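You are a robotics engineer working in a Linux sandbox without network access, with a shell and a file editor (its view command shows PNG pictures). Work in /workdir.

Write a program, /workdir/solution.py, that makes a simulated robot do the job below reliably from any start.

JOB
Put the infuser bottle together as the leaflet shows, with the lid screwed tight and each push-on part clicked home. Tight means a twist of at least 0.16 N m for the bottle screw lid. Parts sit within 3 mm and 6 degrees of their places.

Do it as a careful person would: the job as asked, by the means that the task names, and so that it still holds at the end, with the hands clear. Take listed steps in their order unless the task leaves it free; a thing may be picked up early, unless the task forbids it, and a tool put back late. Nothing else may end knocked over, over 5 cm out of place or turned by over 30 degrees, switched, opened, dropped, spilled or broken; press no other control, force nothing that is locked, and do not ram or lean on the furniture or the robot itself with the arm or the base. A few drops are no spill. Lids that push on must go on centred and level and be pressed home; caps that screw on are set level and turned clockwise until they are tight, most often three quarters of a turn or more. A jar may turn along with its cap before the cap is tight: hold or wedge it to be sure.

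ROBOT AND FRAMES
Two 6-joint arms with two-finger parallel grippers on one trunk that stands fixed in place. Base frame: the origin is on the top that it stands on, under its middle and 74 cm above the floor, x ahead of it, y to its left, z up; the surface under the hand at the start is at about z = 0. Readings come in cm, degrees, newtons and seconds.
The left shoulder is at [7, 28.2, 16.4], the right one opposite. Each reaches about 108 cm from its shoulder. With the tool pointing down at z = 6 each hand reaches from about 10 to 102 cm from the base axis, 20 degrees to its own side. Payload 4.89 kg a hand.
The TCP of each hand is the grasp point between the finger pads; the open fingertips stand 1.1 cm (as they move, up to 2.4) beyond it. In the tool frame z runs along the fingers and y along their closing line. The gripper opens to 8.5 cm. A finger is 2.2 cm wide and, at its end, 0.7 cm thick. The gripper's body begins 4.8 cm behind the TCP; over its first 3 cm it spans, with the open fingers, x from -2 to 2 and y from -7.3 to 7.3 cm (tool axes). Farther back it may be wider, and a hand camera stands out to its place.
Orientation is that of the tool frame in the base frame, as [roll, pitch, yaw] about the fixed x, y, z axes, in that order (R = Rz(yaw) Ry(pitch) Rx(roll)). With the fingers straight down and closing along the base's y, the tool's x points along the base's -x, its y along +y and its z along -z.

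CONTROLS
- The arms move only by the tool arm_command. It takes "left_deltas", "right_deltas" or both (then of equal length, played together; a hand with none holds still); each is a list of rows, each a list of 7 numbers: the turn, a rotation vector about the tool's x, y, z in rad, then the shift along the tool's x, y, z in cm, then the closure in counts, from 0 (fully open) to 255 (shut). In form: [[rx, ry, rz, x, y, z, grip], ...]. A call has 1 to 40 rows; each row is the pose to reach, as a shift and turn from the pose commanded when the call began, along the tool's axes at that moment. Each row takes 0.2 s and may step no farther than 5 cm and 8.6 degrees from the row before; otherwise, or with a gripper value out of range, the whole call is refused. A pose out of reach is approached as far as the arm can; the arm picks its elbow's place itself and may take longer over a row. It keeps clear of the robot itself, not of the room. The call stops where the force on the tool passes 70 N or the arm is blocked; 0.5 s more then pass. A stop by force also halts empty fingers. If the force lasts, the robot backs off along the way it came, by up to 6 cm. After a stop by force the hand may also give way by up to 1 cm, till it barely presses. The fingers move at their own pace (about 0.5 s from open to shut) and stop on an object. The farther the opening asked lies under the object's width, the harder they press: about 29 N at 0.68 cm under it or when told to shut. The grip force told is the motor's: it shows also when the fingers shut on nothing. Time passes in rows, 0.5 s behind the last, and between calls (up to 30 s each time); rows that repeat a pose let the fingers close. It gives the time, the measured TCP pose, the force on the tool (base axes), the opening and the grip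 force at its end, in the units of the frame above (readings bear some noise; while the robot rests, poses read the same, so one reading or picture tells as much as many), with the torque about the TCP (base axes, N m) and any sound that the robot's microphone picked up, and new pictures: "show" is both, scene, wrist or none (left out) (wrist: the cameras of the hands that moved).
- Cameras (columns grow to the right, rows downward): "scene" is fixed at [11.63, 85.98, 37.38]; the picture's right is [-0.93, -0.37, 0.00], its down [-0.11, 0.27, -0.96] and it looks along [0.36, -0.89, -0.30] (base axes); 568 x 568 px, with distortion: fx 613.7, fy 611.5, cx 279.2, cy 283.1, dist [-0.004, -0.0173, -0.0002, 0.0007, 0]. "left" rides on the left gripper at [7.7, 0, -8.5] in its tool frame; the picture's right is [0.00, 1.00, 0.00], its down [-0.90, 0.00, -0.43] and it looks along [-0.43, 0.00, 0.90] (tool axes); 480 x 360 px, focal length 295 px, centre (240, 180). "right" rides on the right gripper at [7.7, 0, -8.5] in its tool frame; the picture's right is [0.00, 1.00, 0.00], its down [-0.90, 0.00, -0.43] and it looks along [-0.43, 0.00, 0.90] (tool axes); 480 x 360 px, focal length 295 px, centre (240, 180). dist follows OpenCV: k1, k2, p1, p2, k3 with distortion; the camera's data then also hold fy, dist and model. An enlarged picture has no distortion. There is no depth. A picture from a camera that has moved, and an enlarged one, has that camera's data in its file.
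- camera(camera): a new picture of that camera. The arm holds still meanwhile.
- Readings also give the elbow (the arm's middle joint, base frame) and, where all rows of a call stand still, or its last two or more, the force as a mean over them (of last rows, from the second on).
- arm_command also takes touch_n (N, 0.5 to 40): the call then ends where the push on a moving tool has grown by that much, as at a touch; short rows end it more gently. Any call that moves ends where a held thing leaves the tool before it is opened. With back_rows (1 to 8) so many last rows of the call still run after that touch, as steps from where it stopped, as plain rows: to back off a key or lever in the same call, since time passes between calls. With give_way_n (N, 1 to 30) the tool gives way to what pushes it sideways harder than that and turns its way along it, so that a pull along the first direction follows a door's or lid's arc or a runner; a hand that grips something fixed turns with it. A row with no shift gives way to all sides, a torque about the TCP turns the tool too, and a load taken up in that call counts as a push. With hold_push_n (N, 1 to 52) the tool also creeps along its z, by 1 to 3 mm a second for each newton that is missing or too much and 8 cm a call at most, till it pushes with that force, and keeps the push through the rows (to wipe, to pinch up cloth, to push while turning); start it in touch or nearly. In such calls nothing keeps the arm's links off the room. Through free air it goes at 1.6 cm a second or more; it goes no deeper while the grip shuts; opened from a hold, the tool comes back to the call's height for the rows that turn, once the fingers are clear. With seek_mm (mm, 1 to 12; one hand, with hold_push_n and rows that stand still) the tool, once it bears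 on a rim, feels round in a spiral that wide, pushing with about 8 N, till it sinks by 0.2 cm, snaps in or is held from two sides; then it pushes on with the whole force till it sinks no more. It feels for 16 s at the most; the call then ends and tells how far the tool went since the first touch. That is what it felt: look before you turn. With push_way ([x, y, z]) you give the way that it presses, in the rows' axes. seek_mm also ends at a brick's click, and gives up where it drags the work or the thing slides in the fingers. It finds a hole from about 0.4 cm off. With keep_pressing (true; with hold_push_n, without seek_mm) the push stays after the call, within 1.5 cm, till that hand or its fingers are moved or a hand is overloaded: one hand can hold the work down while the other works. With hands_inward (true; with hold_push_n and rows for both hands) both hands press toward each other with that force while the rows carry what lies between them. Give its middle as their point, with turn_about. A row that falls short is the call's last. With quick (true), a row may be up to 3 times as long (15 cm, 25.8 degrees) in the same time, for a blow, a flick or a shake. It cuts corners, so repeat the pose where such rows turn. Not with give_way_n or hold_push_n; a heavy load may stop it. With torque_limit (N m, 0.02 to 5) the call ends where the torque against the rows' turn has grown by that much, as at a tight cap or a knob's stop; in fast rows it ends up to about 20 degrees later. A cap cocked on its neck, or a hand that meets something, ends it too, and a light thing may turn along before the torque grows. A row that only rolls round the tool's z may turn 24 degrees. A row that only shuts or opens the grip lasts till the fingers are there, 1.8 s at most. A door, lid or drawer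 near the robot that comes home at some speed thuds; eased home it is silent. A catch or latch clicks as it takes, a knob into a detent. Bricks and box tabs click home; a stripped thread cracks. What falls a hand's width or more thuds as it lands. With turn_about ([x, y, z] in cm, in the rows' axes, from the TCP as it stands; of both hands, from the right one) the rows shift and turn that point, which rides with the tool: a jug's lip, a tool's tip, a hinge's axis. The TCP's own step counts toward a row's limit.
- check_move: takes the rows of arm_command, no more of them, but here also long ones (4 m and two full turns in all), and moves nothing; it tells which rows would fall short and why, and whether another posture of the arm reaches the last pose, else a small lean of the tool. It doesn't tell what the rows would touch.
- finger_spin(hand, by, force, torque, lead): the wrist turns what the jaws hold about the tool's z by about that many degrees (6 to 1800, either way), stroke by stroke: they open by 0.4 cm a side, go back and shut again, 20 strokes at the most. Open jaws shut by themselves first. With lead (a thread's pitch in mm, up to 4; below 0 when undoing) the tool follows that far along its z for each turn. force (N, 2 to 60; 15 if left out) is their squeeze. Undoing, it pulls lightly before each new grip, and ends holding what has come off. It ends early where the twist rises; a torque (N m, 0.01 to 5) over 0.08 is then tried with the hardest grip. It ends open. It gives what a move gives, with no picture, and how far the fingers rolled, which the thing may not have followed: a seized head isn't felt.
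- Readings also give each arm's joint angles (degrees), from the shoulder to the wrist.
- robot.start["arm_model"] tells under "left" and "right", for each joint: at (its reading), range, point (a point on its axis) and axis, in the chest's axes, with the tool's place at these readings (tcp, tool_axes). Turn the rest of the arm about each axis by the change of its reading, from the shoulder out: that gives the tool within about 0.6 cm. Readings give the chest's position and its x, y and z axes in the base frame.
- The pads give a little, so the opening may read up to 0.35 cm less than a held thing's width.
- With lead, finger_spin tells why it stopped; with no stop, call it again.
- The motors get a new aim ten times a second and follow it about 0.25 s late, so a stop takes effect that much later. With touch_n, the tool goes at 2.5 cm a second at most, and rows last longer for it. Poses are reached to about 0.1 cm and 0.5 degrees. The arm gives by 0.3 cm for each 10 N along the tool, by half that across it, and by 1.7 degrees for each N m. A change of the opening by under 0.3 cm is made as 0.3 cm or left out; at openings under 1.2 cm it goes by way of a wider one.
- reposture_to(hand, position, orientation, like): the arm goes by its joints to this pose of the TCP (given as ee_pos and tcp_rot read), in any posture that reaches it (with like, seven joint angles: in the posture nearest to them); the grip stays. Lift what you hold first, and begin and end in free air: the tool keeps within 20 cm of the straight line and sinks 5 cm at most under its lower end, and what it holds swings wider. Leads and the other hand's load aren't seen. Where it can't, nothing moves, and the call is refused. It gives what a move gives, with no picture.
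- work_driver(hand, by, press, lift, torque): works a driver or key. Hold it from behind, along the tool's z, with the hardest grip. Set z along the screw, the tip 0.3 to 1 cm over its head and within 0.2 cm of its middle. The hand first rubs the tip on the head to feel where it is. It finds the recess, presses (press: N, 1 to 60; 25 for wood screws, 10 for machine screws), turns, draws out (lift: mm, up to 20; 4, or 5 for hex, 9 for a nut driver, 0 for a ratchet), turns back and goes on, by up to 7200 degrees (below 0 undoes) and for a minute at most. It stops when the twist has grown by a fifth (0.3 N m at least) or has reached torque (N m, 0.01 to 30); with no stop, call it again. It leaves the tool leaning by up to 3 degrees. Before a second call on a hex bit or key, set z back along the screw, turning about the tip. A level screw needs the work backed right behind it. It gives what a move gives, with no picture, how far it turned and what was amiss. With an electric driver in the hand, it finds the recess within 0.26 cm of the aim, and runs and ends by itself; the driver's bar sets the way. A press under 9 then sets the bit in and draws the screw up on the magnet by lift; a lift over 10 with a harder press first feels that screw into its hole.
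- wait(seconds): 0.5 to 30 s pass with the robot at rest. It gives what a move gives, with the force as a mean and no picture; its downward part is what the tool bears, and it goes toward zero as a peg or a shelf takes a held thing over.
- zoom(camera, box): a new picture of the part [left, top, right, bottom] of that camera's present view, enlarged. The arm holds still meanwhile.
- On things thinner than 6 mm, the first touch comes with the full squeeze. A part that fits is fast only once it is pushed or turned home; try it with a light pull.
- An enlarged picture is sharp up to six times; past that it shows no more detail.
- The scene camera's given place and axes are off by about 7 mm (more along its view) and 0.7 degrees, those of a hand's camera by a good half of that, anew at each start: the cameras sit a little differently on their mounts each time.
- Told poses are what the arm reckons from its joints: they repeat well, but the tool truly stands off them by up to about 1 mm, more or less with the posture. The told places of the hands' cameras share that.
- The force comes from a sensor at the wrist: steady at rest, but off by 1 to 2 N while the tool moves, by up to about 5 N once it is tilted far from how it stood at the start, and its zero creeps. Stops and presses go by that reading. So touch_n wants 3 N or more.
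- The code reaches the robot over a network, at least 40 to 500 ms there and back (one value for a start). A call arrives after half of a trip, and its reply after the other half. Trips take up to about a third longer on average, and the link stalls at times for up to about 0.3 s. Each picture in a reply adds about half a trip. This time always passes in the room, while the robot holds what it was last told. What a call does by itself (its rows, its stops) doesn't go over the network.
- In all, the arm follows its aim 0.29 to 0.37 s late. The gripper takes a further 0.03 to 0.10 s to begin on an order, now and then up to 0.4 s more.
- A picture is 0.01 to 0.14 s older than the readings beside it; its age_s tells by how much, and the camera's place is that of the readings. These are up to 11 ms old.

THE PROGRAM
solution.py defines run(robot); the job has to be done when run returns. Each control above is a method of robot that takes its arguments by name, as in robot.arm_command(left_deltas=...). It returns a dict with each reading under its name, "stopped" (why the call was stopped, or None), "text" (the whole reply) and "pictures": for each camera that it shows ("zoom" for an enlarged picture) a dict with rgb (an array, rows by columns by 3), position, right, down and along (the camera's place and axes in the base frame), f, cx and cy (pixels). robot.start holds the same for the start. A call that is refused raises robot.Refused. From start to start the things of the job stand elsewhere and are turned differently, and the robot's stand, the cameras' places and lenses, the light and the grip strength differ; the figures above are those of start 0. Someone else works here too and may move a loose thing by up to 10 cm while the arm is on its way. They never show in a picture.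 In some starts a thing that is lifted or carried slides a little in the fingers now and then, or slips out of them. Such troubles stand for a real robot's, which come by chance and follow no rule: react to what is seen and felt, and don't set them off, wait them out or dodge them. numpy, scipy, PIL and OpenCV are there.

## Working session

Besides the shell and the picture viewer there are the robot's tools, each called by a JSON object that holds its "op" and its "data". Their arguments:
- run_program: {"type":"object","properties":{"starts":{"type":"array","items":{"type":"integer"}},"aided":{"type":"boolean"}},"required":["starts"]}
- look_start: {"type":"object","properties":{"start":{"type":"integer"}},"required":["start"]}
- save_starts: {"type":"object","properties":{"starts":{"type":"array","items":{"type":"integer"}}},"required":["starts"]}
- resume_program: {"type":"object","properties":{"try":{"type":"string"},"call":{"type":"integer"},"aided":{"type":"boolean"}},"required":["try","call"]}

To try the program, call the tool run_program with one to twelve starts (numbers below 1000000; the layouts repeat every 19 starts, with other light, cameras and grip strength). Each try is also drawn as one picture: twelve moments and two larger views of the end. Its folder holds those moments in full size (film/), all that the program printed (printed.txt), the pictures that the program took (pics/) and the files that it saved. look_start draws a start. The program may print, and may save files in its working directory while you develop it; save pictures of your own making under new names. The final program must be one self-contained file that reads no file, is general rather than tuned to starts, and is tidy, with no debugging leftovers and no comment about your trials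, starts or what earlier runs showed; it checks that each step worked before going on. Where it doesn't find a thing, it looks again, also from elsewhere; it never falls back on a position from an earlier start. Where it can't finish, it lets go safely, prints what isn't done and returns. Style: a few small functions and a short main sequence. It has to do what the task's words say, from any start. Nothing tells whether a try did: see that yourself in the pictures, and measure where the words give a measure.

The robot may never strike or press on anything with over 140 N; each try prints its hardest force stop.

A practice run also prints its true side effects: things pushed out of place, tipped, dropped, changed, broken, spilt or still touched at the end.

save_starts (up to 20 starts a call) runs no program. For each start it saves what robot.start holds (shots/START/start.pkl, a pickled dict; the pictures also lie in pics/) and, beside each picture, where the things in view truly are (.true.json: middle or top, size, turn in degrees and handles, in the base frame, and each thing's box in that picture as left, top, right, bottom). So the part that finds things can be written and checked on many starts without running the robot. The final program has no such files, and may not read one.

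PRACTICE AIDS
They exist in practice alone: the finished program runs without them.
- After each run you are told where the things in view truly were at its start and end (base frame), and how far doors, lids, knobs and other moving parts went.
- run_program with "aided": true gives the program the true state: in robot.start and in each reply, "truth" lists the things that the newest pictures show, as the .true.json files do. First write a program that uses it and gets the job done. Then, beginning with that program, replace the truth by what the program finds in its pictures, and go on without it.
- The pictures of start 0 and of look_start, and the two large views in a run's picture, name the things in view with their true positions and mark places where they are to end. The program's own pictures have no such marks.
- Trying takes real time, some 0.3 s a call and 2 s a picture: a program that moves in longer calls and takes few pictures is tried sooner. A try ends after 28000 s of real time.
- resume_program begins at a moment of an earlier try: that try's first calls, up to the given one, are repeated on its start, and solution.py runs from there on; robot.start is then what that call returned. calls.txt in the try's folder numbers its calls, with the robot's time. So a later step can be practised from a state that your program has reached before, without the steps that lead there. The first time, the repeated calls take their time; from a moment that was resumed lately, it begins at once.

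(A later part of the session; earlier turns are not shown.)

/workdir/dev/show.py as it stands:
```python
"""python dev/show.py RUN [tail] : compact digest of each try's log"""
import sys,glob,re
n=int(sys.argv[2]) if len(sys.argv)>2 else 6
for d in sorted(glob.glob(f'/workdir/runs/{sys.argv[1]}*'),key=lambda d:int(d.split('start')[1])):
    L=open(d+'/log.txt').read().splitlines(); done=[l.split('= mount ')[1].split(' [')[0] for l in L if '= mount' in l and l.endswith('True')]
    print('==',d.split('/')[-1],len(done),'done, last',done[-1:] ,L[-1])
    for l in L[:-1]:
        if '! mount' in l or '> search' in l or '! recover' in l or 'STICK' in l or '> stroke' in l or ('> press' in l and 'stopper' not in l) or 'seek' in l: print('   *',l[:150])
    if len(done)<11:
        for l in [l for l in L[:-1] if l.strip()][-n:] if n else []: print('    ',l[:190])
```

{"op": "run_program", "data": {"starts": [1,2,6,10,18,22,26,28,32,34,35,36], "aided": true}}

```text
start 1: the program ran to its end; ended at 1097 s after 689 calls; force stops 0; side effects: none; picture: runs/034_start1/film.png
truly, at the start (base frame, cm): grip sleeve middle [27.6, 16.0, 3.4], turned 158.0 degrees; carry loop middle [19.0, 27.2, 2.0], turned -90.0 degrees; infuser basket middle [30.7, 43.8, 2.0], turned -168.0 degrees; ice stick middle [40.4, 10.7, 4.8], turned -111.0 degrees; seal ring middle [19.0, -13.0, 2.0], turned -90.0 degrees; bottle body middle [30.7, 0.9, 3.5], turned -131.0 degrees; ice stick stopper middle [37.7, -30.6, 1.9], turned -66.0 degrees; strainer middle [27.5, -13.0, 2.6], turned -90.0 degrees; bottle screw lid middle [36.6, -21.9, 3.3], turned -142.0 degrees; spout cap middle [41.0, -0.4, 2.1], turned 136.0 degrees; bottle leaflet middle [54.2, 0.4, 13.3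], turned -91.0 degrees; yellow stock tumbler middle [58.5, 45.5, 4.5], turned 90.0 degrees; purple stock tumbler middle [58.0, -47.5, 4.5], turned 90.0 degrees; blue stock tumbler middle [48.5, 52.5, 4.5], turned 90.0 degrees; bottle work board middle [27.5, -1.0, 1.1], turned -90.0 degrees; green stock tumbler middle [57.0, 54.0, 4.5], turned 90.0 degrees
truly, at the end (base frame, cm): grip sleeve middle [23.6, -1.1, 5.8], turned 129.0 degrees; carry loop middle [23.6, -2.5, 14.4], turned -93.0 degrees; infuser basket middle [23.7, -1.0, 12.7], turned -164.0 degrees; ice stick middle [23.8, -1.0, 12.1], turned -138.0 degrees; bottle body middle [23.6, -1.0, 8.8], turned 38.0 degrees; bottle screw lid middle [23.6, -1.0, 17.2], turned 21.0 degrees; drinking spout middle [23.6, -1.0, 20.3], turned -5.0 degrees; spout cap middle [23.6, -1.0, 21.0], turned 150.0 degrees; blue stock tumbler middle [48.5, 52.5, 4.5], turned 90.0 degrees; yellow stock tumbler middle [58.5, 45.5, 4.5], turned 90.0 degrees; purple stock tumbler middle [58.0, -47.5, 4.5], turned 90.0 degrees; green stock tumbler middle [57.0, 54.0, 4.5], turned 90.0 degrees; red stock tumbler middle [57.5, -56.0, 4.5], turned 90.0 degrees
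the bottle is assembled

start 2: the program ran to its end; ended at 852 s after 520 calls; force stops 0; side effects: none; picture: runs/034_start2/film.png
truly, at the start (base frame, cm): grip sleeve middle [28.4, 21.4, 3.4], turned -37.0 degrees; carry loop middle [19.0, 32.2, 2.0], turned -90.0 degrees; infuser basket middle [49.0, 32.7, 2.0], turned -85.0 degrees; ice stick middle [40.3, 14.1, 4.8], turned 61.0 degrees; seal ring middle [19.0, -8.0, 2.0], turned -90.0 degrees; bottle body middle [39.2, 22.6, 3.5], turned 163.0 degrees; ice stick stopper middle [30.4, -19.8, 1.9], turned 143.0 degrees; strainer middle [27.5, -8.0, 2.6], turned -90.0 degrees; bottle screw lid middle [38.8, 7.5, 3.3], turned 59.0 degrees; spout cap middle [40.3, -5.4, 2.1], turned 171.0 degrees; bottle leaflet middle [54.8, 4.0, 13.3], turned -90.0 degrees; yellow stock tumbler middle [58.5, 50.5, 4.5], turned 90.0 degrees; purple stock tumbler middle [58.0, -42.5, 4.5], turned 90.0 degrees; blue stock tumbler middle [48.5, 57.5, 4.5], turned 90.0 degrees; green stock tumbler middle [57.0, 59.0, 4.5], turned 90.0 degrees; red stock tumbler middle [57.5, -51.0, 4.5], turned 90.0 degrees
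truly, at the end (base frame, cm): grip sleeve middle [23.5, 3.9, 5.8], turned -73.0 degrees; carry loop middle [23.5, 2.4, 14.4], turned -89.0 degrees; infuser basket middle [34.7, 31.3, 2.9], turned -86.0 degrees; ice stick middle [40.3, 14.1, 4.8], turned 61.0 degrees; bottle body middle [23.5, 3.9, 8.8], turned -107.0 degrees; ice stick stopper middle [30.4, -19.8, 1.9], turned 143.0 degrees; strainer middle [27.5, -8.0, 2.6], turned -90.0 degrees; bottle screw lid middle [38.8, 7.5, 3.3], turned 59.0 degrees; spout cap middle [40.3, -5.4, 2.1], turned 171.0 degrees; purple stock tumbler middle [58.0, -42.5, 4.5], turned 90.0 degrees; blue stock tumbler middle [48.5, 57.5, 4.5], turned 90.0 degrees; red stock tumbler middle [57.5, -51.0, 4.5], turned 90.0 degrees; yellow stock tumbler middle [58.5, 50.5, 4.5], turned 90.0 degrees; green stock tumbler middle [57.0, 59.0, 4.5], turned 90.0 degrees; bottle leaflet middle [54.8, 4.0, 13.3], turned -90.0 degrees
the left arm was held up: stopped in row 3 (left hand): the arm was blocked (hand on something outside); the commanded pose is now the measured one
the left arm was held up: stopped in row 3 (left hand): the arm was blocked (hand on something outside); the commanded pose is now the measured one
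the left arm was held up: stopped in row 3 (left hand): the arm was blocked (hand on something outside); the commanded pose is now the measured one
the left arm was held up: stopped in row 3 (left hand): the arm was blocked (hand on something outside); the commanded pose is now the measured one
the left arm was held up: stopped in row 3 (left hand): the arm was blocked (hand on something outside); the commanded pose is now the measured one
the basket could not be fitted; not done: basket, ice stick, stopper, strainer, seal ring, lid, spout, cap

start 6: the program ran to its end; ended at 1219 s after 824 calls; force stops 0; side effects: none; picture: runs/034_start6/film.png
truly, at the start (base frame, cm): grip sleeve middle [43.0, 6.3, 3.4], turned -159.0 degrees; carry loop middle [24.0, 32.2, 2.0], turned -90.0 degrees; infuser basket middle [42.0, 33.0, 5.8], turned 7.0 degrees; ice stick middle [43.9, 18.6, 4.8], turned -143.0 degrees; seal ring middle [24.0, -8.0, 2.0], turned -90.0 degrees; bottle body middle [38.1, 22.0, 3.5], turned -166.0 degrees; ice stick stopper middle [35.4, -36.3, 0.9], turned -155.0 degrees; strainer middle [32.5, -8.0, 2.6], turned -90.0 degrees; bottle screw lid middle [34.2, -15.2, 3.3], turned -108.0 degrees; spout cap middle [42.7, -14.8, 2.1], turned 166.0 degrees; purple stock tumbler middle [63.0, -42.5, 4.5], turned 90.0 degrees; bottle leaflet middle [58.8, 0.1, 13.3], turned -90.0 degrees; red stock tumbler middle [62.5, -51.0, 4.5], turned 90.0 degrees; bottle work board middle [32.5, 4.0, 1.1], turned -90.0 degrees; bottle boot middle [28.5, 4.0, 2.1], turned -90.0 degrees; yellow stock tumbler middle [63.5, 50.5, 4.5], turned 90.0 degrees
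truly, at the end (base frame, cm): grip sleeve middle [28.6, 4.1, 5.8], turned -163.0 degrees; carry loop middle [28.5, 2.6, 14.4], turned -90.0 degrees; infuser basket middle [28.6, 4.1, 12.7], turned -38.0 degrees; ice stick middle [28.6, 4.2, 12.1], turned -169.0 degrees; bottle body middle [28.6, 4.1, 8.8], turned -165.0 degrees; ice stick stopper middle [35.4, -36.3, 0.9], turned -155.0 degrees; strainer middle [31.8, 21.8, 1.8], turned 94.0 degrees; bottle screw lid middle [34.2, -15.2, 3.3], turned -108.0 degrees; drinking spout middle [28.8, 4.3, 16.7], turned 141.0 degrees; spout cap middle [42.7, -14.8, 2.1], turned 166.0 degrees; purple stock tumbler middle [63.0, -42.5, 4.5], turned 90.0 degrees; red stock tumbler middle [62.5, -51.0, 4.5], turned 90.0 degrees; yellow stock tumbler middle [63.5, 50.5, 4.5], turned 90.0 degrees
the strainer does not go in
the strainer slipped out of the fingers
the strainer could not be fitted; not done: strainer, seal ring, lid, spout, cap

start 10: the program ran to its end; ended at 880 s after 662 calls; force stops 0; side effects: none; picture: runs/034_start10/film.png
truly, at the start (base frame, cm): grip sleeve middle [32.0, 10.9, 3.4], turned -156.0 degrees; carry loop middle [24.0, 22.2, 2.0], turned -90.0 degrees; infuser basket middle [31.8, 26.9, 5.8], turned -99.0 degrees; ice stick middle [44.7, -0.6, 4.8], turned 112.0 degrees; seal ring middle [24.0, -18.0, 2.0], turned -90.0 degrees; bottle body middle [41.0, 15.0, 8.4], turned -90.0 degrees; ice stick stopper middle [38.6, -33.2, 1.9], turned -101.0 degrees; strainer middle [32.5, -18.0, 2.6], turned -90.0 degrees; bottle screw lid middle [38.4, -1.1, 3.3], turned 70.0 degrees; drinking spout middle [18.8, -21.6, 2.3], turned 60.0 degrees; spout cap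 middle [31.5, -26.7, 2.1], turned 47.0 degrees; bottle leaflet middle [59.8, -6.0, 13.3], turned -90.0 degrees; purple stock tumbler middle [63.0, -52.5, 4.5], turned 90.0 degrees; red stock tumbler middle [62.5, -61.0, 4.5], turned 90.0 degrees; bottle work board middle [32.5, -6.0, 1.1], turned -90.0 degrees; yellow stock tumbler middle [63.5, 40.5, 4.5], turned 90.0 degrees
truly, at the end (base frame, cm): grip sleeve middle [28.5, -6.1, 5.8], turned -178.0 degrees; carry loop middle [28.5, -7.6, 14.4], turned -89.0 degrees; infuser basket middle [28.4, -6.1, 12.7], turned -144.0 degrees; ice stick middle [28.5, -6.1, 12.1], turned 116.0 degrees; seal ring middle [24.0, -18.0, 2.0], turned -90.0 degrees; bottle body middle [28.5, -6.0, 8.8], turned -124.0 degrees; ice stick stopper middle [28.5, -6.1, 16.4], turned -55.0 degrees; strainer middle [32.4, -2.9, 1.8], turned -41.0 degrees; bottle screw lid middle [38.4, -1.1, 3.3], turned 70.0 degrees; drinking spout middle [18.8, -21.6, 2.3], turned 60.0 degrees; spout cap middle [31.5, -26.7, 2.1], turned 47.0 degrees; blue stock tumbler middle [53.5, 47.5, 4.5], turned 90.0 degrees; green stock tumbler middle [62.0, 49.0, 4.5], turned 90.0 degrees; yellow stock tumbler middle [63.5, 40.5, 4.5], turned 90.0 degrees; purple stock tumbler middle [63.0, -52.5, 4.5], turned 90.0 degrees; red stock tumbler middle [62.5, -61.0, 4.5], turned 90.0 degrees
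the strainer slipped out of the fingers
no hand can get at the strainer
no hand can get at the strainer
no hand can get at the strainer
no hand can get at the strainer
the strainer could not be fitted; not done: strainer, seal ring, lid, spout, cap

start 18: the program ran to its end; ended at 808 s after 386 calls; force stops 0; side effects: none; picture: runs/034_start18/film.png
truly, at the start (base frame, cm): grip sleeve middle [31.2, 6.1, 3.4], turned 28.0 degrees; infuser basket middle [30.3, 38.2, 2.1], turned 0.0 degrees; ice stick middle [39.1, -3.6, 4.8], turned 67.0 degrees; seal ring middle [19.0, -18.0, 2.0], turned -90.0 degrees; bottle body middle [40.3, 6.7, 3.5], turned 121.0 degrees; ice stick stopper middle [37.0, -38.0, 1.9], turned -13.0 degrees; strainer middle [27.5, -18.0, 2.6], turned -90.0 degrees; bottle screw lid middle [35.0, -24.4, 3.3], turned 166.0 degrees; drinking spout middle [21.7, -38.2, 2.3], turned 161.0 degrees; spout cap middle [35.6, -10.9, 2.1], turned -176.0 degrees; bottle leaflet middle [54.9, -5.0, 13.3], turned -90.0 degrees; purple stock tumbler middle [58.0, -52.5, 4.5], turned 90.0 degrees; red stock tumbler middle [57.5, -61.0, 4.5], turned 90.0 degrees
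truly, at the end (base frame, cm): grip sleeve middle [31.2, 6.1, 3.4], turned 28.0 degrees; carry loop middle [19.0, 22.2, 2.0], turned -90.0 degrees; ice stick middle [39.1, -3.6, 4.8], turned 67.0 degrees; seal ring middle [19.0, -18.0, 2.0], turned -90.0 degrees; bottle body middle [34.4, 21.0, 3.5], turned 110.0 degrees; ice stick stopper middle [37.0, -38.0, 1.9], turned -13.0 degrees; strainer middle [27.5, -18.0, 2.6], turned -90.0 degrees; bottle screw lid middle [35.0, -24.4, 3.3], turned 166.0 degrees; drinking spout middle [21.7, -38.2, 2.3], turned 161.0 degrees; spout cap middle [35.6, -10.9, 2.1], turned -176.0 degrees; blue stock tumbler middle [48.5, 47.5, 4.5], turned 90.0 degrees; yellow stock tumbler middle [58.5, 40.5, 4.5], turned 90.0 degrees; green stock tumbler middle [57.0, 49.0, 4.5], turned 90.0 degrees; purple stock tumbler middle [58.0, -52.5, 4.5], turned 90.0 degrees; red stock tumbler middle [57.5, -61.0, 4.5], turned 90.0 degrees; bottle leaflet middle [55.4, -5.4, 13.3], turned -90.0 degrees
the left arm was held up: stopped in row 2 (left hand): the arm was blocked (hand on something outside); the commanded pose is now the measured one
the left arm was held up: stopped in row 2 (left hand): the arm was blocked (hand on something outside); the commanded pose is now the measured one
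the left arm was held up: stopped in row 2 (left hand): the arm was blocked (hand on something outside); the commanded pose is now the measured one
the left arm was held up: stopped in row 2 (left hand): the arm was blocked (hand on something outside); the commanded pose is now the measured one
the body could not be fitted; not done: body, sleeve, carry loop, basket, ice stick, stopper, strainer, seal ring, lid, spout, cap

start 22: the program ran to its end; ended at 1118 s after 662 calls; force stops 0; side effects: none; picture: runs/034_start22/film.png
truly, at the start (base frame, cm): grip sleeve middle [20.6, -0.3, 3.4], turned 175.0 degrees; carry loop middle [19.0, 17.2, 2.0], turned -90.0 degrees; infuser basket middle [34.6, 24.3, 5.8], turned -124.0 degrees; ice stick middle [35.5, -10.8, 4.8], turned -114.0 degrees; seal ring middle [19.0, -23.0, 2.0], turned -90.0 degrees; bottle body middle [34.0, 5.3, 3.5], turned 0.0 degrees; ice stick stopper middle [35.4, -37.0, 1.9], turned 18.0 degrees; strainer middle [27.5, -23.0, 2.6], turned -90.0 degrees; bottle screw lid middle [38.6, -20.3, 3.3], turned -180.0 degrees; drinking spout middle [12.7, -23.1, 2.3], turned 66.0 degrees; spout cap middle [32.4, -30.3, 2.1], turned 125.0 degrees; bottle leaflet middle [54.3, -7.2, 13.3], turned -91.0 degrees; purple stock tumbler middle [58.0, -57.5, 4.5], turned 90.0 degrees; red stock tumbler middle [57.5, -66.0, 4.5], turned 90.0 degrees; bottle work board middle [27.5, -11.0, 1.1], turned -90.0 degrees; bottle boot middle [23.5, -11.0, 2.1], turned -90.0 degrees
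truly, at the end (base frame, cm): grip sleeve middle [23.7, -10.7, 5.8], turned 174.0 degrees; carry loop middle [23.7, -12.2, 14.4], turned -91.0 degrees; infuser basket middle [23.7, -10.7, 12.7], turned -174.0 degrees; ice stick middle [23.8, -10.6, 12.1], turned -95.0 degrees; bottle body middle [23.7, -10.7, 8.8], turned 165.0 degrees; strainer middle [23.7, -10.7, 17.9], turned -60.0 degrees; bottle screw lid middle [23.7, -10.7, 17.2], turned 11.0 degrees; drinking spout middle [23.7, -10.7, 20.3], turned 141.0 degrees; spout cap middle [23.7, -10.7, 21.0], turned 174.0 degrees; blue stock tumbler middle [48.5, 42.5, 4.5], turned 90.0 degrees; green stock tumbler middle [57.0, 44.0, 4.5], turned 90.0 degrees; yellow stock tumbler middle [58.5, 35.5, 4.5], turned 90.0 degrees; purple stock tumbler middle [58.0, -57.5, 4.5], turned 90.0 degrees; red stock tumbler middle [57.5, -66.0, 4.5], turned 90.0 degrees; bottle leaflet middle [54.4, -7.2, 13.3], turned -91.0 degrees
the bottle is assembled

start 26: the program ran to its end; ended at 1087 s after 701 calls; force stops 0; side effects: none; picture: runs/034_start26/film.png
truly, at the start (base frame, cm): grip sleeve middle [25.3, -20.6, 3.4], turned 101.0 degrees; carry loop middle [19.0, 27.2, 2.0], turned -90.0 degrees; infuser basket middle [30.0, 33.2, 5.8], turned -46.0 degrees; ice stick middle [25.2, 20.1, 4.8], turned 103.0 degrees; seal ring middle [19.0, -13.0, 2.0], turned -90.0 degrees; bottle body middle [38.3, 4.9, 3.5], turned 92.0 degrees; ice stick stopper middle [31.2, -38.6, 1.9], turned 67.0 degrees; strainer middle [27.5, -13.0, 2.6], turned -90.0 degrees; bottle screw lid middle [34.7, -11.2, 3.3], turned 167.0 degrees; spout cap middle [34.0, -23.1, 2.1], turned -131.0 degrees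; red stock tumbler middle [57.5, -56.0, 4.5], turned 90.0 degrees; bottle leaflet middle [54.8, -1.0, 13.3], turned -90.0 degrees; purple stock tumbler middle [58.0, -47.5, 4.5], turned 90.0 degrees; bottle work board middle [27.5, -1.0, 1.1], turned -90.0 degrees; bottle boot middle [23.5, -1.0, 2.1], turned -90.0 degrees
truly, at the end (base frame, cm): grip sleeve middle [23.6, -0.9, 5.8], turned 126.0 degrees; carry loop middle [23.5, -2.4, 14.4], turned -91.0 degrees; infuser basket middle [23.5, -0.9, 12.7], turned -107.0 degrees; ice stick middle [23.5, -1.0, 12.1], turned 96.0 degrees; bottle body middle [23.5, -0.9, 8.8], turned 35.0 degrees; bottle screw lid middle [23.5, -0.9, 17.2], turned -60.0 degrees; drinking spout middle [23.5, -0.9, 20.3], turned 173.0 degrees; spout cap middle [23.5, -0.9, 21.0], turned -86.0 degrees; purple stock tumbler middle [58.0, -47.5, 4.5], turned 90.0 degrees; red stock tumbler middle [57.5, -56.0, 4.5], turned 90.0 degrees
the ice stick slipped out of the fingers
the bottle is assembled

start 28: the program ran to its end; ended at 969 s after 689 calls; force stops 0; side effects: none; picture: runs/034_start28/film.png
truly, at the start (base frame, cm): grip sleeve middle [29.2, 24.5, 3.4], turned 59.0 degrees; carry loop middle [19.0, 32.2, 2.0], turned -90.0 degrees; infuser basket middle [24.3, 41.7, 5.8], turned -27.0 degrees; ice stick middle [36.4, -17.0, 4.8], turned 23.0 degrees; seal ring middle [19.0, -8.0, 2.0], turned -90.0 degrees; bottle body middle [40.4, 0.1, 3.5], turned 150.0 degrees; ice stick stopper middle [34.6, -22.6, 1.9], turned 161.0 degrees; strainer middle [27.5, -8.0, 2.6], turned -90.0 degrees; bottle screw lid middle [39.1, 11.5, 3.3], turned 93.0 degrees; drinking spout middle [17.5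, 3.1, 2.3], turned 109.0 degrees; spout cap middle [23.6, -13.2, 2.1], turned 101.0 degrees; bottle leaflet middle [54.8, 4.0, 13.3], turned -90.0 degrees; yellow stock tumbler middle [58.5, 50.5, 4.5], turned 90.0 degrees; blue stock tumbler middle [48.5, 57.5, 4.5], turned 90.0 degrees; green stock tumbler middle [57.0, 59.0, 4.5], turned 90.0 degrees; purple stock tumbler middle [58.0, -42.5, 4.5], turned 90.0 degrees
truly, at the end (base frame, cm): grip sleeve middle [23.5, 3.9, 5.8], turned 63.0 degrees; carry loop middle [23.4, 2.5, 14.4], turned -92.0 degrees; infuser basket middle [23.4, 3.9, 12.7], turned -119.0 degrees; bottle body middle [23.5, 3.9, 8.8], turned 9.0 degrees; bottle screw lid middle [23.5, 3.9, 17.2], turned -74.0 degrees; drinking spout middle [23.5, 3.9, 20.3], turned 107.0 degrees; spout cap middle [23.5, 3.9, 21.0], turned 117.0 degrees; purple stock tumbler middle [58.0, -42.5, 4.5], turned 90.0 degrees; blue stock tumbler middle [48.5, 57.5, 4.5], turned 90.0 degrees; red stock tumbler middle [57.5, -51.0, 4.5], turned 90.0 degrees; yellow stock tumbler middle [58.5, 50.5, 4.5], turned 90.0 degrees; green stock tumbler middle [57.0, 59.0, 4.5], turned 90.0 degrees; bottle leaflet middle [54.8, 4.0, 13.3], turned -90.0 degrees
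the bottle is assembled

start 32: the program ran to its end; ended at 902 s after 654 calls; force stops 0; side effects: none; picture: runs/034_start32/film.png
truly, at the start (base frame, cm): grip sleeve middle [27.8, 2.5, 3.4], turned 88.0 degrees; carry loop middle [24.0, 22.2, 2.0], turned -90.0 degrees; infuser basket middle [40.0, 29.3, 5.8], turned -73.0 degrees; ice stick middle [37.2, -13.7, 4.8], turned -24.0 degrees; seal ring middle [24.0, -18.0, 2.0], turned -90.0 degrees; bottle body middle [43.6, -12.6, 3.5], turned 124.0 degrees; ice stick stopper middle [43.2, -30.5, 1.9], turned 124.0 degrees; strainer middle [32.5, -18.0, 2.6], turned -90.0 degrees; bottle screw lid middle [43.7, -22.9, 3.3], turned -32.0 degrees; drinking spout middle [15.7, -31.5, 1.4], turned -82.0 degrees; spout cap middle [37.4, -21.8, 2.1], turned -90.0 degrees; purple stock tumbler middle [63.0, -52.5, 4.5], turned 90.0 degrees; bottle leaflet middle [59.8, -6.0, 13.3], turned -90.0 degrees; red stock tumbler middle [62.5, -61.0, 4.5], turned 90.0 degrees; bottle work board middle [32.5, -6.0, 1.1], turned -90.0 degrees; yellow stock tumbler middle [63.5, 40.5, 4.5], turned 90.0 degrees
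truly, at the end (base frame, cm): grip sleeve middle [28.6, -5.8, 5.8], turned 93.0 degrees; carry loop middle [28.6, -7.3, 14.4], turned -91.0 degrees; infuser basket middle [28.6, -5.8, 12.7], turned -119.0 degrees; ice stick middle [28.8, -5.7, 12.1], turned -15.0 degrees; bottle body middle [28.6, -5.8, 8.8], turned -14.0 degrees; bottle screw lid middle [28.6, -5.8, 17.2], turned 133.0 degrees; drinking spout middle [28.6, -5.8, 20.3], turned -38.0 degrees; spout cap middle [28.6, -5.8, 21.0], turned -60.0 degrees; yellow stock tumbler middle [63.5, 40.5, 4.5], turned 90.0 degrees; purple stock tumbler middle [63.0, -52.5, 4.5], turned 90.0 degrees; red stock tumbler middle [62.5, -61.0, 4.5], turned 90.0 degrees; bottle leaflet middle [59.8, -6.0, 13.3], turned -90.0 degrees
the bottle is assembled

start 34: the program ran to its end; ended at 883 s after 664 calls; force stops 0; side effects: none; picture: runs/034_start34/film.png
truly, at the start (base frame, cm): grip sleeve middle [49.9, -12.1, 3.4], turned 166.0 degrees; carry loop middle [29.0, 17.2, 2.0], turned -90.0 degrees; infuser basket middle [40.9, 23.8, 5.8], turned 168.0 degrees; ice stick middle [31.4, 3.7, 4.8], turned 30.0 degrees; seal ring middle [29.0, -23.0, 2.0], turned -90.0 degrees; bottle body middle [42.6, 11.2, 3.5], turned 174.0 degrees; ice stick stopper middle [33.7, -47.5, 1.9], turned -30.0 degrees; strainer middle [37.5, -23.0, 2.6], turned -90.0 degrees; bottle screw lid middle [44.5, -21.1, 3.3], turned 87.0 degrees; drinking spout middle [25.0, -8.1, 2.3], turned 140.0 degrees; spout cap middle [39.9, -11.7, 2.1], turned -110.0 degrees; bottle leaflet middle [65.2, -9.9, 13.3], turned -89.0 degrees; purple stock tumbler middle [68.0, -57.5, 4.5], turned 90.0 degrees;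 red stock tumbler middle [67.5, -66.0, 4.5], turned 90.0 degrees; bottle work board middle [37.5, -11.0, 1.1], turned -90.0 degrees; bottle boot middle [33.5, -11.0, 2.1], turned -90.0 degrees
truly, at the end (base frame, cm): grip sleeve middle [33.5, -11.1, 5.8], turned 176.0 degrees; carry loop middle [33.6, -12.5, 14.4], turned -90.0 degrees; infuser basket middle [33.6, -11.1, 12.7], turned 122.0 degrees; ice stick middle [33.6, -11.0, 12.1], turned 15.0 degrees; bottle body middle [33.6, -11.0, 8.8], turned 87.0 degrees; bottle screw lid middle [33.6, -11.0, 17.2], turned -100.0 degrees; drinking spout middle [33.6, -11.0, 20.3], turned 139.0 degrees; spout cap middle [33.6, -11.0, 21.0], turned -94.0 degrees; purple stock tumbler middle [68.0, -57.5, 4.5], turned 90.0 degrees; red stock tumbler middle [67.5, -66.0, 4.5], turned 90.0 degrees; bottle boot middle [33.6, -11.0, 2.1], turned -91.0 degrees; bottle work board middle [37.5, -11.0, 1.1], turned -90.0 degrees; bottle leaflet middle [65.2, -9.9, 13.3], turned -89.0 degrees
the bottle is assembled

start 35: the program ran to its end; ended at 972 s after 579 calls; force stops 0; side effects: none; picture: runs/034_start35/film.png
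truly, at the start (base frame, cm): grip sleeve middle [32.0, 6.5, 3.4], turned -166.0 degrees; carry loop middle [29.0, 17.2, 2.0], turned -90.0 degrees; infuser basket middle [32.5, 25.6, 5.8], turned 162.0 degrees; ice stick middle [47.0, -21.8, 4.8], turned 49.0 degrees; seal ring middle [29.0, -23.0, 2.0], turned -90.0 degrees; bottle body middle [46.0, 10.0, 8.4], turned -90.0 degrees; ice stick stopper middle [40.6, -48.5, 1.9], turned -151.0 degrees; strainer middle [37.5, -23.0, 2.6], turned -90.0 degrees; bottle screw lid middle [44.4, -32.8, 3.3], turned -72.0 degrees; drinking spout middle [19.6, -22.5, 1.4], turned 73.0 degrees; spout cap middle [47.5, -4.9, 2.1], turned -50.0 degrees; bottle leaflet middle [64.8, -12.7, 13.3], turned -90.0 degrees; purple stock tumbler middle [68.0, -57.5, 4.5], turned 90.0 degrees; bottle work board middle [37.5, -11.0, 1.1], turned -90.0 degrees; bottle boot middle [33.5, -11.0, 2.1], turned -90.0 degrees; red stock tumbler middle [67.5, -66.0, 4.5], turned 90.0 degrees
truly, at the end (base frame, cm): grip sleeve middle [33.7, -10.9, 5.8], turned 177.0 degrees; carry loop middle [33.5, -12.4, 14.4], turned -93.0 degrees; ice stick middle [33.6, -11.0, 12.1], turned 53.0 degrees; bottle body middle [33.7, -10.9, 8.8], turned -123.0 degrees; strainer middle [33.7, -11.0, 17.9], turned -78.0 degrees; bottle screw lid middle [33.7, -10.9, 17.2], turned 136.0 degrees; drinking spout middle [33.7, -10.9, 20.3], turned 70.0 degrees; spout cap middle [33.7, -10.9, 21.0], turned -65.0 degrees; blue stock tumbler middle [58.5, 42.5, 4.5], turned 90.0 degrees; green stock tumbler middle [67.0, 44.0, 4.5], turned 90.0 degrees; yellow stock tumbler middle [68.5, 35.5, 4.5], turned 90.0 degrees; purple stock tumbler middle [68.0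, -57.5, 4.5], turned 90.0 degrees; bottle leaflet middle [64.8, -12.7, 13.3], turned -90.0 degrees; red stock tumbler middle [67.5, -66.0, 4.5], turned 90.0 degrees; bottle boot middle [33.6, -10.9, 2.1], turned -93.0 degrees; bottle work board middle [37.5, -11.0, 1.1], turned -90.0 degrees
the bottle is assembled

start 36: the program ran to its end; ended at 1131 s after 713 calls; force stops 0; side effects: none; picture: runs/034_start36/film.png
truly, at the start (base frame, cm): grip sleeve middle [42.7, -3.0, 3.4], turned 97.0 degrees; carry loop middle [29.0, 17.2, 2.0], turned -90.0 degrees; infuser basket middle [51.8, 18.4, 5.8], turned -142.0 degrees; ice stick middle [50.9, -32.2, 4.8], turned 160.0 degrees; seal ring middle [29.0, -23.0, 2.0], turned -90.0 degrees; bottle body middle [44.9, -13.6, 3.5], turned -50.0 degrees; ice stick stopper middle [36.7, -34.1, 1.9], turned -81.0 degrees; strainer middle [37.5, -23.0, 2.6], turned -90.0 degrees; bottle screw lid middle [44.4, 6.7, 3.3], turned -133.0 degrees; drinking spout middle [27.1, 0.7, 2.3], turned 44.0 degrees; spout cap middle [31.2, -27.9, 2.1], turned -9.0 degrees; bottle leaflet middle [64.8, -9.7, 13.3], turned -91.0 degrees; purple stock tumbler middle [68.0, -57.5, 4.5], turned 90.0 degrees; red stock tumbler middle [67.5, -66.0, 4.5], turned 90.0 degrees; bottle work board middle [37.5, -11.0, 1.1], turned -90.0 degrees; bottle boot middle [33.5, -11.0, 2.1], turned -90.0 degrees
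truly, at the end (base frame, cm): grip sleeve middle [33.5, -11.0, 5.8], turned 79.0 degrees; carry loop middle [33.4, -12.5, 14.4], turned -91.0 degrees; infuser basket middle [33.4, -11.1, 12.7], turned -174.0 degrees; ice stick middle [33.4, -11.1, 12.1], turned -168.0 degrees; bottle body middle [33.5, -11.0, 8.8], turned 169.0 degrees; bottle screw lid middle [33.5, -11.0, 17.2], turned 1.0 degrees; drinking spout middle [33.5, -11.0, 20.3], turned 26.0 degrees; spout cap middle [33.5, -11.0, 21.0], turned 6.0 degrees; blue stock tumbler middle [58.5, 42.5, 4.5], turned 90.0 degrees; green stock tumbler middle [67.0, 44.0, 4.5], turned 90.0 degrees; yellow stock tumbler middle [68.5, 35.5, 4.5], turned 90.0 degrees; purple stock tumbler middle [68.0, -57.5, 4.5], turned 90.0 degrees; red stock tumbler middle [67.5, -66.0, 4.5], turned 90.0 degrees; bottle boot middle [33.5, -11.0, 2.1], turned -90.0 degrees; bottle work board middle [37.5, -11.0, 1.1], turned -90.0 degrees; bottle leaflet middle [64.8, -9.7, 13.3], turned -91.0 degrees
the body slipped out of the fingers
the body slipped out of the fingers
the bottle is assembled
```

```bash
cd /workdir; cp -r src /tmp/src_034; python dev/show.py 034 0 | cut -c1-170
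```

```text
== 034_start1 11 done, last ['cap'] [689 1097s] END cpu 93
   * [361 565s] STICK off 0.14 true [0. 0.]
   * [534 821s]     r {'hold_push_n': 6, 'seek_mm': 3} p [23.63 -1.04 19.89] tip 17.87 w 5.54 F [1.5, -1.0, 4.6] Mz -0.04 j6 -147.2  
== 034_start2 3 done, last ['carry loop'] [520 852s] END cpu 202
   * [294 406s] ! mount the left arm was held up: stopped in row 3 (left hand): the arm was blocked (hand on something outside); the commanded pose is now 
   * [324 432s]  > search basket
   * [350 519s] ! mount the left arm was held up: stopped in row 3 (left hand): the arm was blocked (hand on something outside); the commanded pose is now 
   * [380 544s]  > search basket
   * [406 632s] ! mount the left arm was held up: stopped in row 3 (left hand): the arm was blocked (hand on something outside); the commanded pose is now 
   * [436 658s]  > search basket
   * [462 739s] ! mount the left arm was held up: stopped in row 3 (left hand): the arm was blocked (hand on something outside); the commanded pose is now 
   * [492 765s]  > search basket
   * [518 849s] ! mount the left arm was held up: stopped in row 3 (left hand): the arm was blocked (hand on something outside); the commanded pose is now 
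== 034_start6 6 done, last ['stopper'] [824 1218s] END cpu 159
   * [340 470s] STICK off 0.09 true [0.  0.1]
   * [492 671s] ! mount the strainer does not go in
   * [537 726s]  > search strainer
   * [570 805s] ! mount the strainer slipped out of the fingers
   * [602 838s]  > search strainer
== 034_start10 6 done, last ['stopper'] [662 880s] END cpu 200
   * [304 379s] STICK off 0.13 true [0. 0.]
   * [371 456s] ! mount the strainer slipped out of the fingers
   * [403 485s]  > search strainer
   * [409 515s] ! mount no hand can get at the strainer
   * [441 548s]  > search strainer
   * [482 617s] ! mount no hand can get at the strainer
   * [512 647s]  > search strainer
   * [553 716s] ! mount no hand can get at the strainer
   * [583 746s]  > search strainer
   * [589 776s] ! mount no hand can get at the strainer
   * [621 809s]  > search strainer
== 034_start18 0 done, last [] [386 808s] END cpu 226
   * [120 232s]   > search body
   * [174 341s] ! mount the left arm was held up: stopped in row 2 (left hand): the arm was blocked (hand on something outside); the commanded pose is now 
   * [204 379s]  > search body
   * [230 464s] ! mount the left arm was held up: stopped in row 2 (left hand): the arm was blocked (hand on something outside); the commanded pose is now 
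   * [260 501s]  > search body
   * [286 587s] ! mount the left arm was held up: stopped in row 2 (left hand): the arm was blocked (hand on something outside); the commanded pose is now 
   * [316 624s]  > search body
   * [342 709s] ! mount the left arm was held up: stopped in row 2 (left hand): the arm was blocked (hand on something outside); the commanded pose is now 
   * [372 746s]  > search body
== 034_start22 11 done, last ['cap'] [662 1118s] END cpu 89
   * [343 569s] STICK off 0.25 true [0.1 0. ]
   * [519 856s]     r {'hold_push_n': 6, 'seek_mm': 3} p [ 23.64 -11.1   20.56] tip 18.53 w 5.51 F [-3.0, 7.8, 4.0] Mz 0.05 j6 -156.9  
== 034_start26 10 done, last ['cap'] [701 1087s] END cpu 105
   * [310 488s] ! mount the ice stick slipped out of the fingers
   * [342 524s]  > search ice stick
== 034_start28 11 done, last ['cap'] [689 969s] END cpu 96
   * [346 476s] STICK off 0.13 true [0. 0.]
   * [492 650s]   > search lid
== 034_start32 11 done, last ['cap'] [654 902s] END cpu 89
   * [338 464s] STICK off 0.19 true [0.1 0.1]
== 034_start34 11 done, last ['cap'] [664 883s] END cpu 93
   * [333 436s] STICK off 0.06 true [0. 0.]
== 034_start35 11 done, last ['cap'] [579 972s] END cpu 85
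   * [284 467s] STICK off 0.19 true [-0.1 -0.1]
== 034_start36 11 done, last ['cap'] [713 1130s] END cpu 154
   * [99 178s] ! mount the body slipped out of the fingers
   * [131 212s]  > search body
   * [158 287s] ! mount the body slipped out of the fingers
   * [190 319s]  > search body
   * [429 696s] STICK off 0.07 true [-0.1  0. ]
```

```bash
cd /workdir && f(){ cut -c1-200 runs/034_start$1/log.txt | grep -v "check:\|cand\|fit check_load\|fit locate" | awk -v a=$2 -v b=$3 '{n=substr($1,2)+0} n>=a && n<=b'; }; echo START2; f 2 236 296 | grep -v "fit approach"; echo START18; f 18 70 176 | grep -v "= identify [^b]"
```

```text
START2
[241 325s]   fit is_seated carry loop [45, 46] score 0.38 moved [-0.02 -0.06  0.11] [23.47  3.87 14.41] tilt 0.9 err [ 0.   -0.03  0.11] true tilt 0 yaw -89.0 true -89.0
[241 325s]   fit is_seated carry loop [45, 46] score 0.38 moved [-0.02 -0.06  0.12] [23.47  3.87 14.42] tilt 1.0 err [ 0.   -0.03  0.12] true tilt 0 yaw -89.0 true -89.0
[241 325s]  = is_seated carry loop [23.47  3.87 14.41] tilt 0.9 err [ 0.   -0.03  0.11] true tilt 0 yaw -89.0 true -89.0 -> True
[242 327s] = mount carry loop [23.47  3.87 14.41] tilt 0.9 err [ 0.   -0.03  0.11] true tilt 0 yaw -89.0 true -89.0 -> True
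[242 327s]  > approach basket
[248 340s]   = identify basket [48.98 32.75  2.02] tilt 86.4 err [-0.02  0.05  0.02] true tilt 87 az 4 true yaw -85.0 -> True
[250 340s]   = plan_grasp basket [48.98 32.75  2.02] tilt 86.4 err [-0.02  0.05  0.02] true tilt 87 az 4 true yaw -85.0 -> ('left', (180, 0, 2.5))
[256 349s]  > pick basket
[260 356s]     l {'touch_n': 4} p [46.65 32.52  3.59] tip 1.41 w 4.67 F [-0.4, -0.2, 0.2] Mz -0.01 j6 -0.2  
[264 361s]     l {'grip': 2.6, 'gf': 29.1} p [46.62 32.54  3.63] tip 1.31 w 3.65 F [-0.3, 0.6, 2.4] Mz 0.01 j6 -0.4  
[267 364s]  > put_down basket left
[270 368s]   = check_load basket [34.69 31.16  4.43] tilt 87.5 err [-0.01 -0.14 -0.07] true tilt 88 az 5 true yaw -86.0 -> 
[274 374s]     l {'touch_n': 4} p [32.36 31.1   4.51] tip 2.19 w 3.65 F [-0.3, -0.2, -0.2] Mz -0.02 j6 -0.5 stopped in row 10 (left hand): the force on the tool changed 
[275 376s]     l {'grip': 3.57, 'gf': 1.3} p [32.36 31.1   4.5 ] tip 2.18 w 3.65 F [-0.4, -0.5, 0.0] Mz -0.02 j6 -0.5  
[276 378s]     l {'grip': 3.93, 'gf': 0.1} p [32.39 31.19  4.5 ] tip 2.21 w 3.92 F [-0.2, 0.0, -0.1] Mz -0.01 j6 -0.7  
[277 379s]     l {'grip': 5.03, 'gf': 0.1} p [32.38 31.19  4.49] tip 2.37 w 5.0 F [-0.3, 0.2, -0.1] Mz -0.02 j6 -0.7  
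[280 383s] = mount basket [34.72 31.2   2.88] tilt 87.5 err [ 0.02 -0.1  -1.62] true tilt 88 az 5 true yaw -86.0 -> False
[280 383s]  > approach basket
[286 395s]   = identify basket [34.69 31.39  2.88] tilt 87.2 err [-0.01  0.09 -0.02] true tilt 87 az 5 true yaw -86.0 -> True
[288 395s]   = plan_grasp basket [34.69 31.39  2.88] tilt 87.2 err [-0.01  0.09 -0.02] true tilt 87 az 5 true yaw -86.0 -> ('left', (180, -45, 5.3))
[290 402s]     l {} p [42.2  37.71 14.22] tip 12.05 w 4.72 F [4.0, 0.4, -2.0] Mz 0.02 j6 -11.6 stopped in row 18 (left hand): the arm was blocked (hand on  
[292 404s]     l {} p [41.75 37.72 12.51] tip 10.34 w 4.72 F [3.7, 1.3, -2.3] Mz 0.11 j6 -8.4 stopped in row 3 (left hand): the arm was blocked (hand on s 
[294 406s]     l {} p [41.48 37.86 11.36] tip 9.19 w 4.72 F [3.8, 1.0, -1.4] Mz 0.09 j6 -7.2 stopped in row 3 (left hand): the arm was blocked (hand on s 
[294 406s]  ! approach the left arm was held up: stopped in row 3 (left hand): the arm was blocked (hand on something outside); the commanded pose is now the measured one
[294 406s] ! mount the left arm was held up: stopped in row 3 (left hand): the arm was blocked (hand on something outside); the commanded pose is now the measured one
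[294 406s] > recover basket
[295 408s]    l {'grip': 8.5, 'gf': 0.0} p [41.47 37.87 11.36] tip 10.24 w 8.53 F [3.7, 0.9, -1.3] Mz 0.08 j6 -7.2  
START18
[70 109s] = identify body [40.21  6.75  3.3 ] tilt 89.3 err [-0.09  0.05 -0.2 ] true tilt 90 az 89 true yaw 121.0 -> True
[70 109s]  handle -89.0 true -90.0
[70 109s] = identify basket [30.15 38.11  2.18] tilt 87.5 err [-0.15 -0.09  0.08] true tilt 87 az 94 true yaw 0.0 -> True
[70 109s] mount left [ 7.82 -0.06 -8.27]
[70 109s] mount right [ 7.65 -0.71 -8.33]
[70 109s]  > approach body
[77 160s]   = identify body [40.36  6.69  3.28] tilt 92.0 err [ 0.06 -0.01 -0.22] true tilt 90 az -91 true yaw 121.0 -> True
[81 167s]   = plan_grasp body [40.36  6.69  3.28] tilt 92.0 err [ 0.06 -0.01 -0.22] true tilt 90 az -91 true yaw 121.0 -> ('right', (0, 12, 11.3))
[87 175s]   fit approach body [22, 23] score 0.34 moved [-0.03 -0.17  0.04] [40.33  6.53  3.32] tilt 86.1 err [ 0.03 -0.17 -0.18] true tilt 90 az -91 true yaw 121.0
[87 175s]   fit approach body [22, 23] score 0.34 moved [-0.04 -0.2   0.09] [40.33  6.49  3.37] tilt 86.1 err [ 0.03 -0.21 -0.13] true tilt 90 az -91 true yaw 121.0
[87 175s]   fit approach body [23] score 0.33 moved [ 0. -0. -0.] [40.33  6.53  3.32] tilt 86.1 err [ 0.03 -0.17 -0.18] true tilt 90 az -91 true yaw 121.0
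[87 175s]   fit approach body [22, 23] score 0.34 moved [-0.   -0.01  0.  ] [40.33  6.52  3.33] tilt 86.0 err [ 0.03 -0.18 -0.17] true tilt 90 az -91 true yaw 121.0
[87 175s]  > pick body
[91 184s]     r {'touch_n': 4} p [40.22  2.48  4.75] tip 2.91 w 6.33 F [0.4, 0.7, 0.4] Mz 0.03 j6 -53.7  
[95 190s]     r {'grip': 4.2, 'gf': 35.5} p [40.35  2.44  4.75] tip 2.66 w 5.2 F [0.4, 0.3, 0.1] Mz 0.02 j6 -54.4  
[98 195s]  > put_down body right
[101 203s]   = check_load body [34.58 21.08  9.96] tilt 0.0 err [-0.12  0.18  0.16] true tilt 176 -> 
[105 211s]     r {'touch_n': 4} p [35.17 20.03 12.89] tip 10.80 w 5.2 F [1.4, 3.0, 3.6] Mz 0.38 j6 68.9 stopped in row 11 (right hand): the force on the tool change 
[106 213s]     r {'grip': 5.1, 'gf': 0.1} p [35.18 20.03 12.88] tip 10.78 w 5.15 F [1.7, 3.2, 2.9] Mz 0.39 j6 68.9  
[107 215s]     r {'grip': 5.5, 'gf': 0.1} p [35.17 20.03 12.88] tip 10.84 w 5.47 F [1.4, 3.0, 2.8] Mz 0.36 j6 68.9  
[108 217s]     r {'grip': 6.6, 'gf': 0.0} p [35.17 20.03 12.87] tip 11.08 w 6.55 F [1.5, 3.2, 2.9] Mz 0.39 j6 68.9  
[110 220s] = mount body [34.54 20.98  8.4 ] tilt 0.0 err [-0.16  0.08 -1.4 ] true tilt 176 -> False
[110 220s]  > approach body
[114 226s]   = plan_grasp body [34.54 20.98  8.4 ] tilt 0.0 err [-0.16  0.08 -1.4 ] true tilt 176 -> ('left', (345, 0, 10.5))
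[120 232s]   fit approach body [25, 26] score 0.17 moved [ 0.43 -0.45  0.19] [34.96 20.54  8.59] tilt 1.2 err [-0.04  0.04  0.19] true tilt 180
[120 232s]   fit approach body [25, 26] score 0.13 moved [ 1.   -0.44 -0.21] [35.54 20.54  8.19] tilt 1.1 err [ 0.54  0.04 -0.21] true tilt 180
[120 232s]   fit approach body [26] score 0.19 moved [ 0. -0.  0.] [34.96 20.53  8.59] tilt 1.2 err [-0.04  0.03  0.19] true tilt 180
[120 232s]   > search body
[126 249s]    = identify body [34.97 20.7   8.64] tilt 1.6 err [-0.03  0.2   0.24] true tilt 180 -> True
[132 259s]    = identify body [34.85 20.69  8.2 ] tilt 178.3 err [-0.15  0.19 -0.2 ] true tilt 180 az -91 true yaw -49.0 -> True
[134 259s]   = plan_grasp body [34.85 20.69  8.2 ] tilt 178.3 err [-0.15  0.19 -0.2 ] true tilt 180 az -91 true yaw -49.0 -> ('left', (300, -55, 10.5))
[140 270s]   fit approach body [31, 32] score 0.36 moved [0.06 0.02 0.02] [34.91 20.71  8.22] tilt 178.2 err [-0.09  0.21 -0.18] true tilt 180 az 109 true yaw -49.0
[140 270s]   fit approach body [31, 32] score 0.36 moved [ 0.06  0.04 -0.01] [34.91 20.73  8.19] tilt 178.2 err [-0.09  0.23 -0.21] true tilt 180 az 110 true yaw -49.0
[140 270s]   fit approach body [32] score 0.31 moved [-0. -0. -0.] [34.91 20.71  8.22] tilt 178.2 err [-0.09  0.21 -0.18] true tilt 180 az 109 true yaw -49.0
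[140 270s]   fit approach body [31, 32] score 0.36 moved [-0.    0.01 -0.01] [34.91 20.71  8.21] tilt 178.2 err [-0.09  0.21 -0.19] true tilt 180 az 111 true yaw -49.0
[140 270s]  > pick body
[142 278s]     l {'touch_n': 4} p [35.4  19.95  5.97] tip 4.13 w 6.33 F [-2.2, 4.5, -1.6] Mz 0.03 j6 -17.8  
[146 284s]     l {'grip': 4.2, 'gf': 34.1} p [35.4  19.93  5.95] tip 3.85 w 5.15 F [-1.8, 4.5, 1.5] Mz 0.11 j6 -17.7  
[149 289s]  > put_down body left
[152 296s]   = check_load body [34.47 21.01  5.06] tilt 90.3 err [ 0.07  0.11 -0.34] true tilt 89 az 20 true yaw 118.0 -> 
[154 302s]     l {'touch_n': 4} p [36.62 21.78  4.37] tip 2.27 w 5.15 F [2.3, 0.2, 1.4] Mz 0.11 j6 43.3 stopped in row 13 (left hand): the force on the tool changed 
[155 304s]     l {'grip': 5.07, 'gf': 3.0} p [36.62 21.78  4.42] tip 2.32 w 5.15 F [0.6, 0.2, 0.2] Mz 0.07 j6 43.3  
[156 306s]     l {'grip': 5.47, 'gf': 0.0} p [36.62 21.78  4.41] tip 2.39 w 5.53 F [0.7, -0.1, 0.2] Mz 0.09 j6 43.3  
[157 308s]     l {'grip': 6.57, 'gf': 0.1} p [36.62 21.78  4.41] tip 2.65 w 6.65 F [0.7, 0.2, 0.4] Mz 0.06 j6 43.3  
[160 312s] = mount body [34.53 20.99  3.4 ] tilt 90.5 err [ 0.13  0.09 -2.  ] true tilt 89 az 20 true yaw 118.0 -> False
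[160 312s]  > approach body
[166 327s]   = identify body [34.3  20.95  3.37] tilt 90.6 err [-0.1  -0.05 -0.13] true tilt 90 az 20 true yaw 110.0 -> True
[168 327s]   = plan_grasp body [34.3  20.95  3.37] tilt 90.6 err [-0.1  -0.05 -0.13] true tilt 90 az 20 true yaw 110.0 -> ('left', (180, -45, 10.5))
[170 338s]     l {} p [42.76 24.51 16.35] tip 14.51 w 6.33 F [-0.4, 2.9, -2.3] Mz 0.22 j6 8.3 stopped in row 18 (left hand): the arm was blocked (hand on  
[172 340s]     l {} p [43.59 24.66 16.24] tip 14.40 w 6.33 F [-0.9, 1.2, -2.6] Mz 0.09 j6 10.7 stopped in row 2 (left hand): the arm was blocked (hand on s 
[174 341s]     l {} p [43.51 24.64 16.36] tip 14.52 w 6.33 F [-1.0, 2.6, -2.7] Mz 0.23 j6 10.9 stopped in row 2 (left hand): the arm was blocked (hand on s 
[174 341s]  ! approach the left arm was held up: stopped in row 2 (left hand): the arm was blocked (hand on something outside); the commanded pose is now the measured one
[174 341s] ! mount the left arm was held up: stopped in row 2 (left hand): the arm was blocked (hand on something outside); the commanded pose is now the measured one
[174 341s] > recover body
[175 343s]    l {'grip': 8.5, 'gf': 0.0} p [43.51 24.65 16.36] tip 15.24 w 8.53 F [-0.9, 2.7, -2.7] Mz 0.23 j6 10.9  
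```

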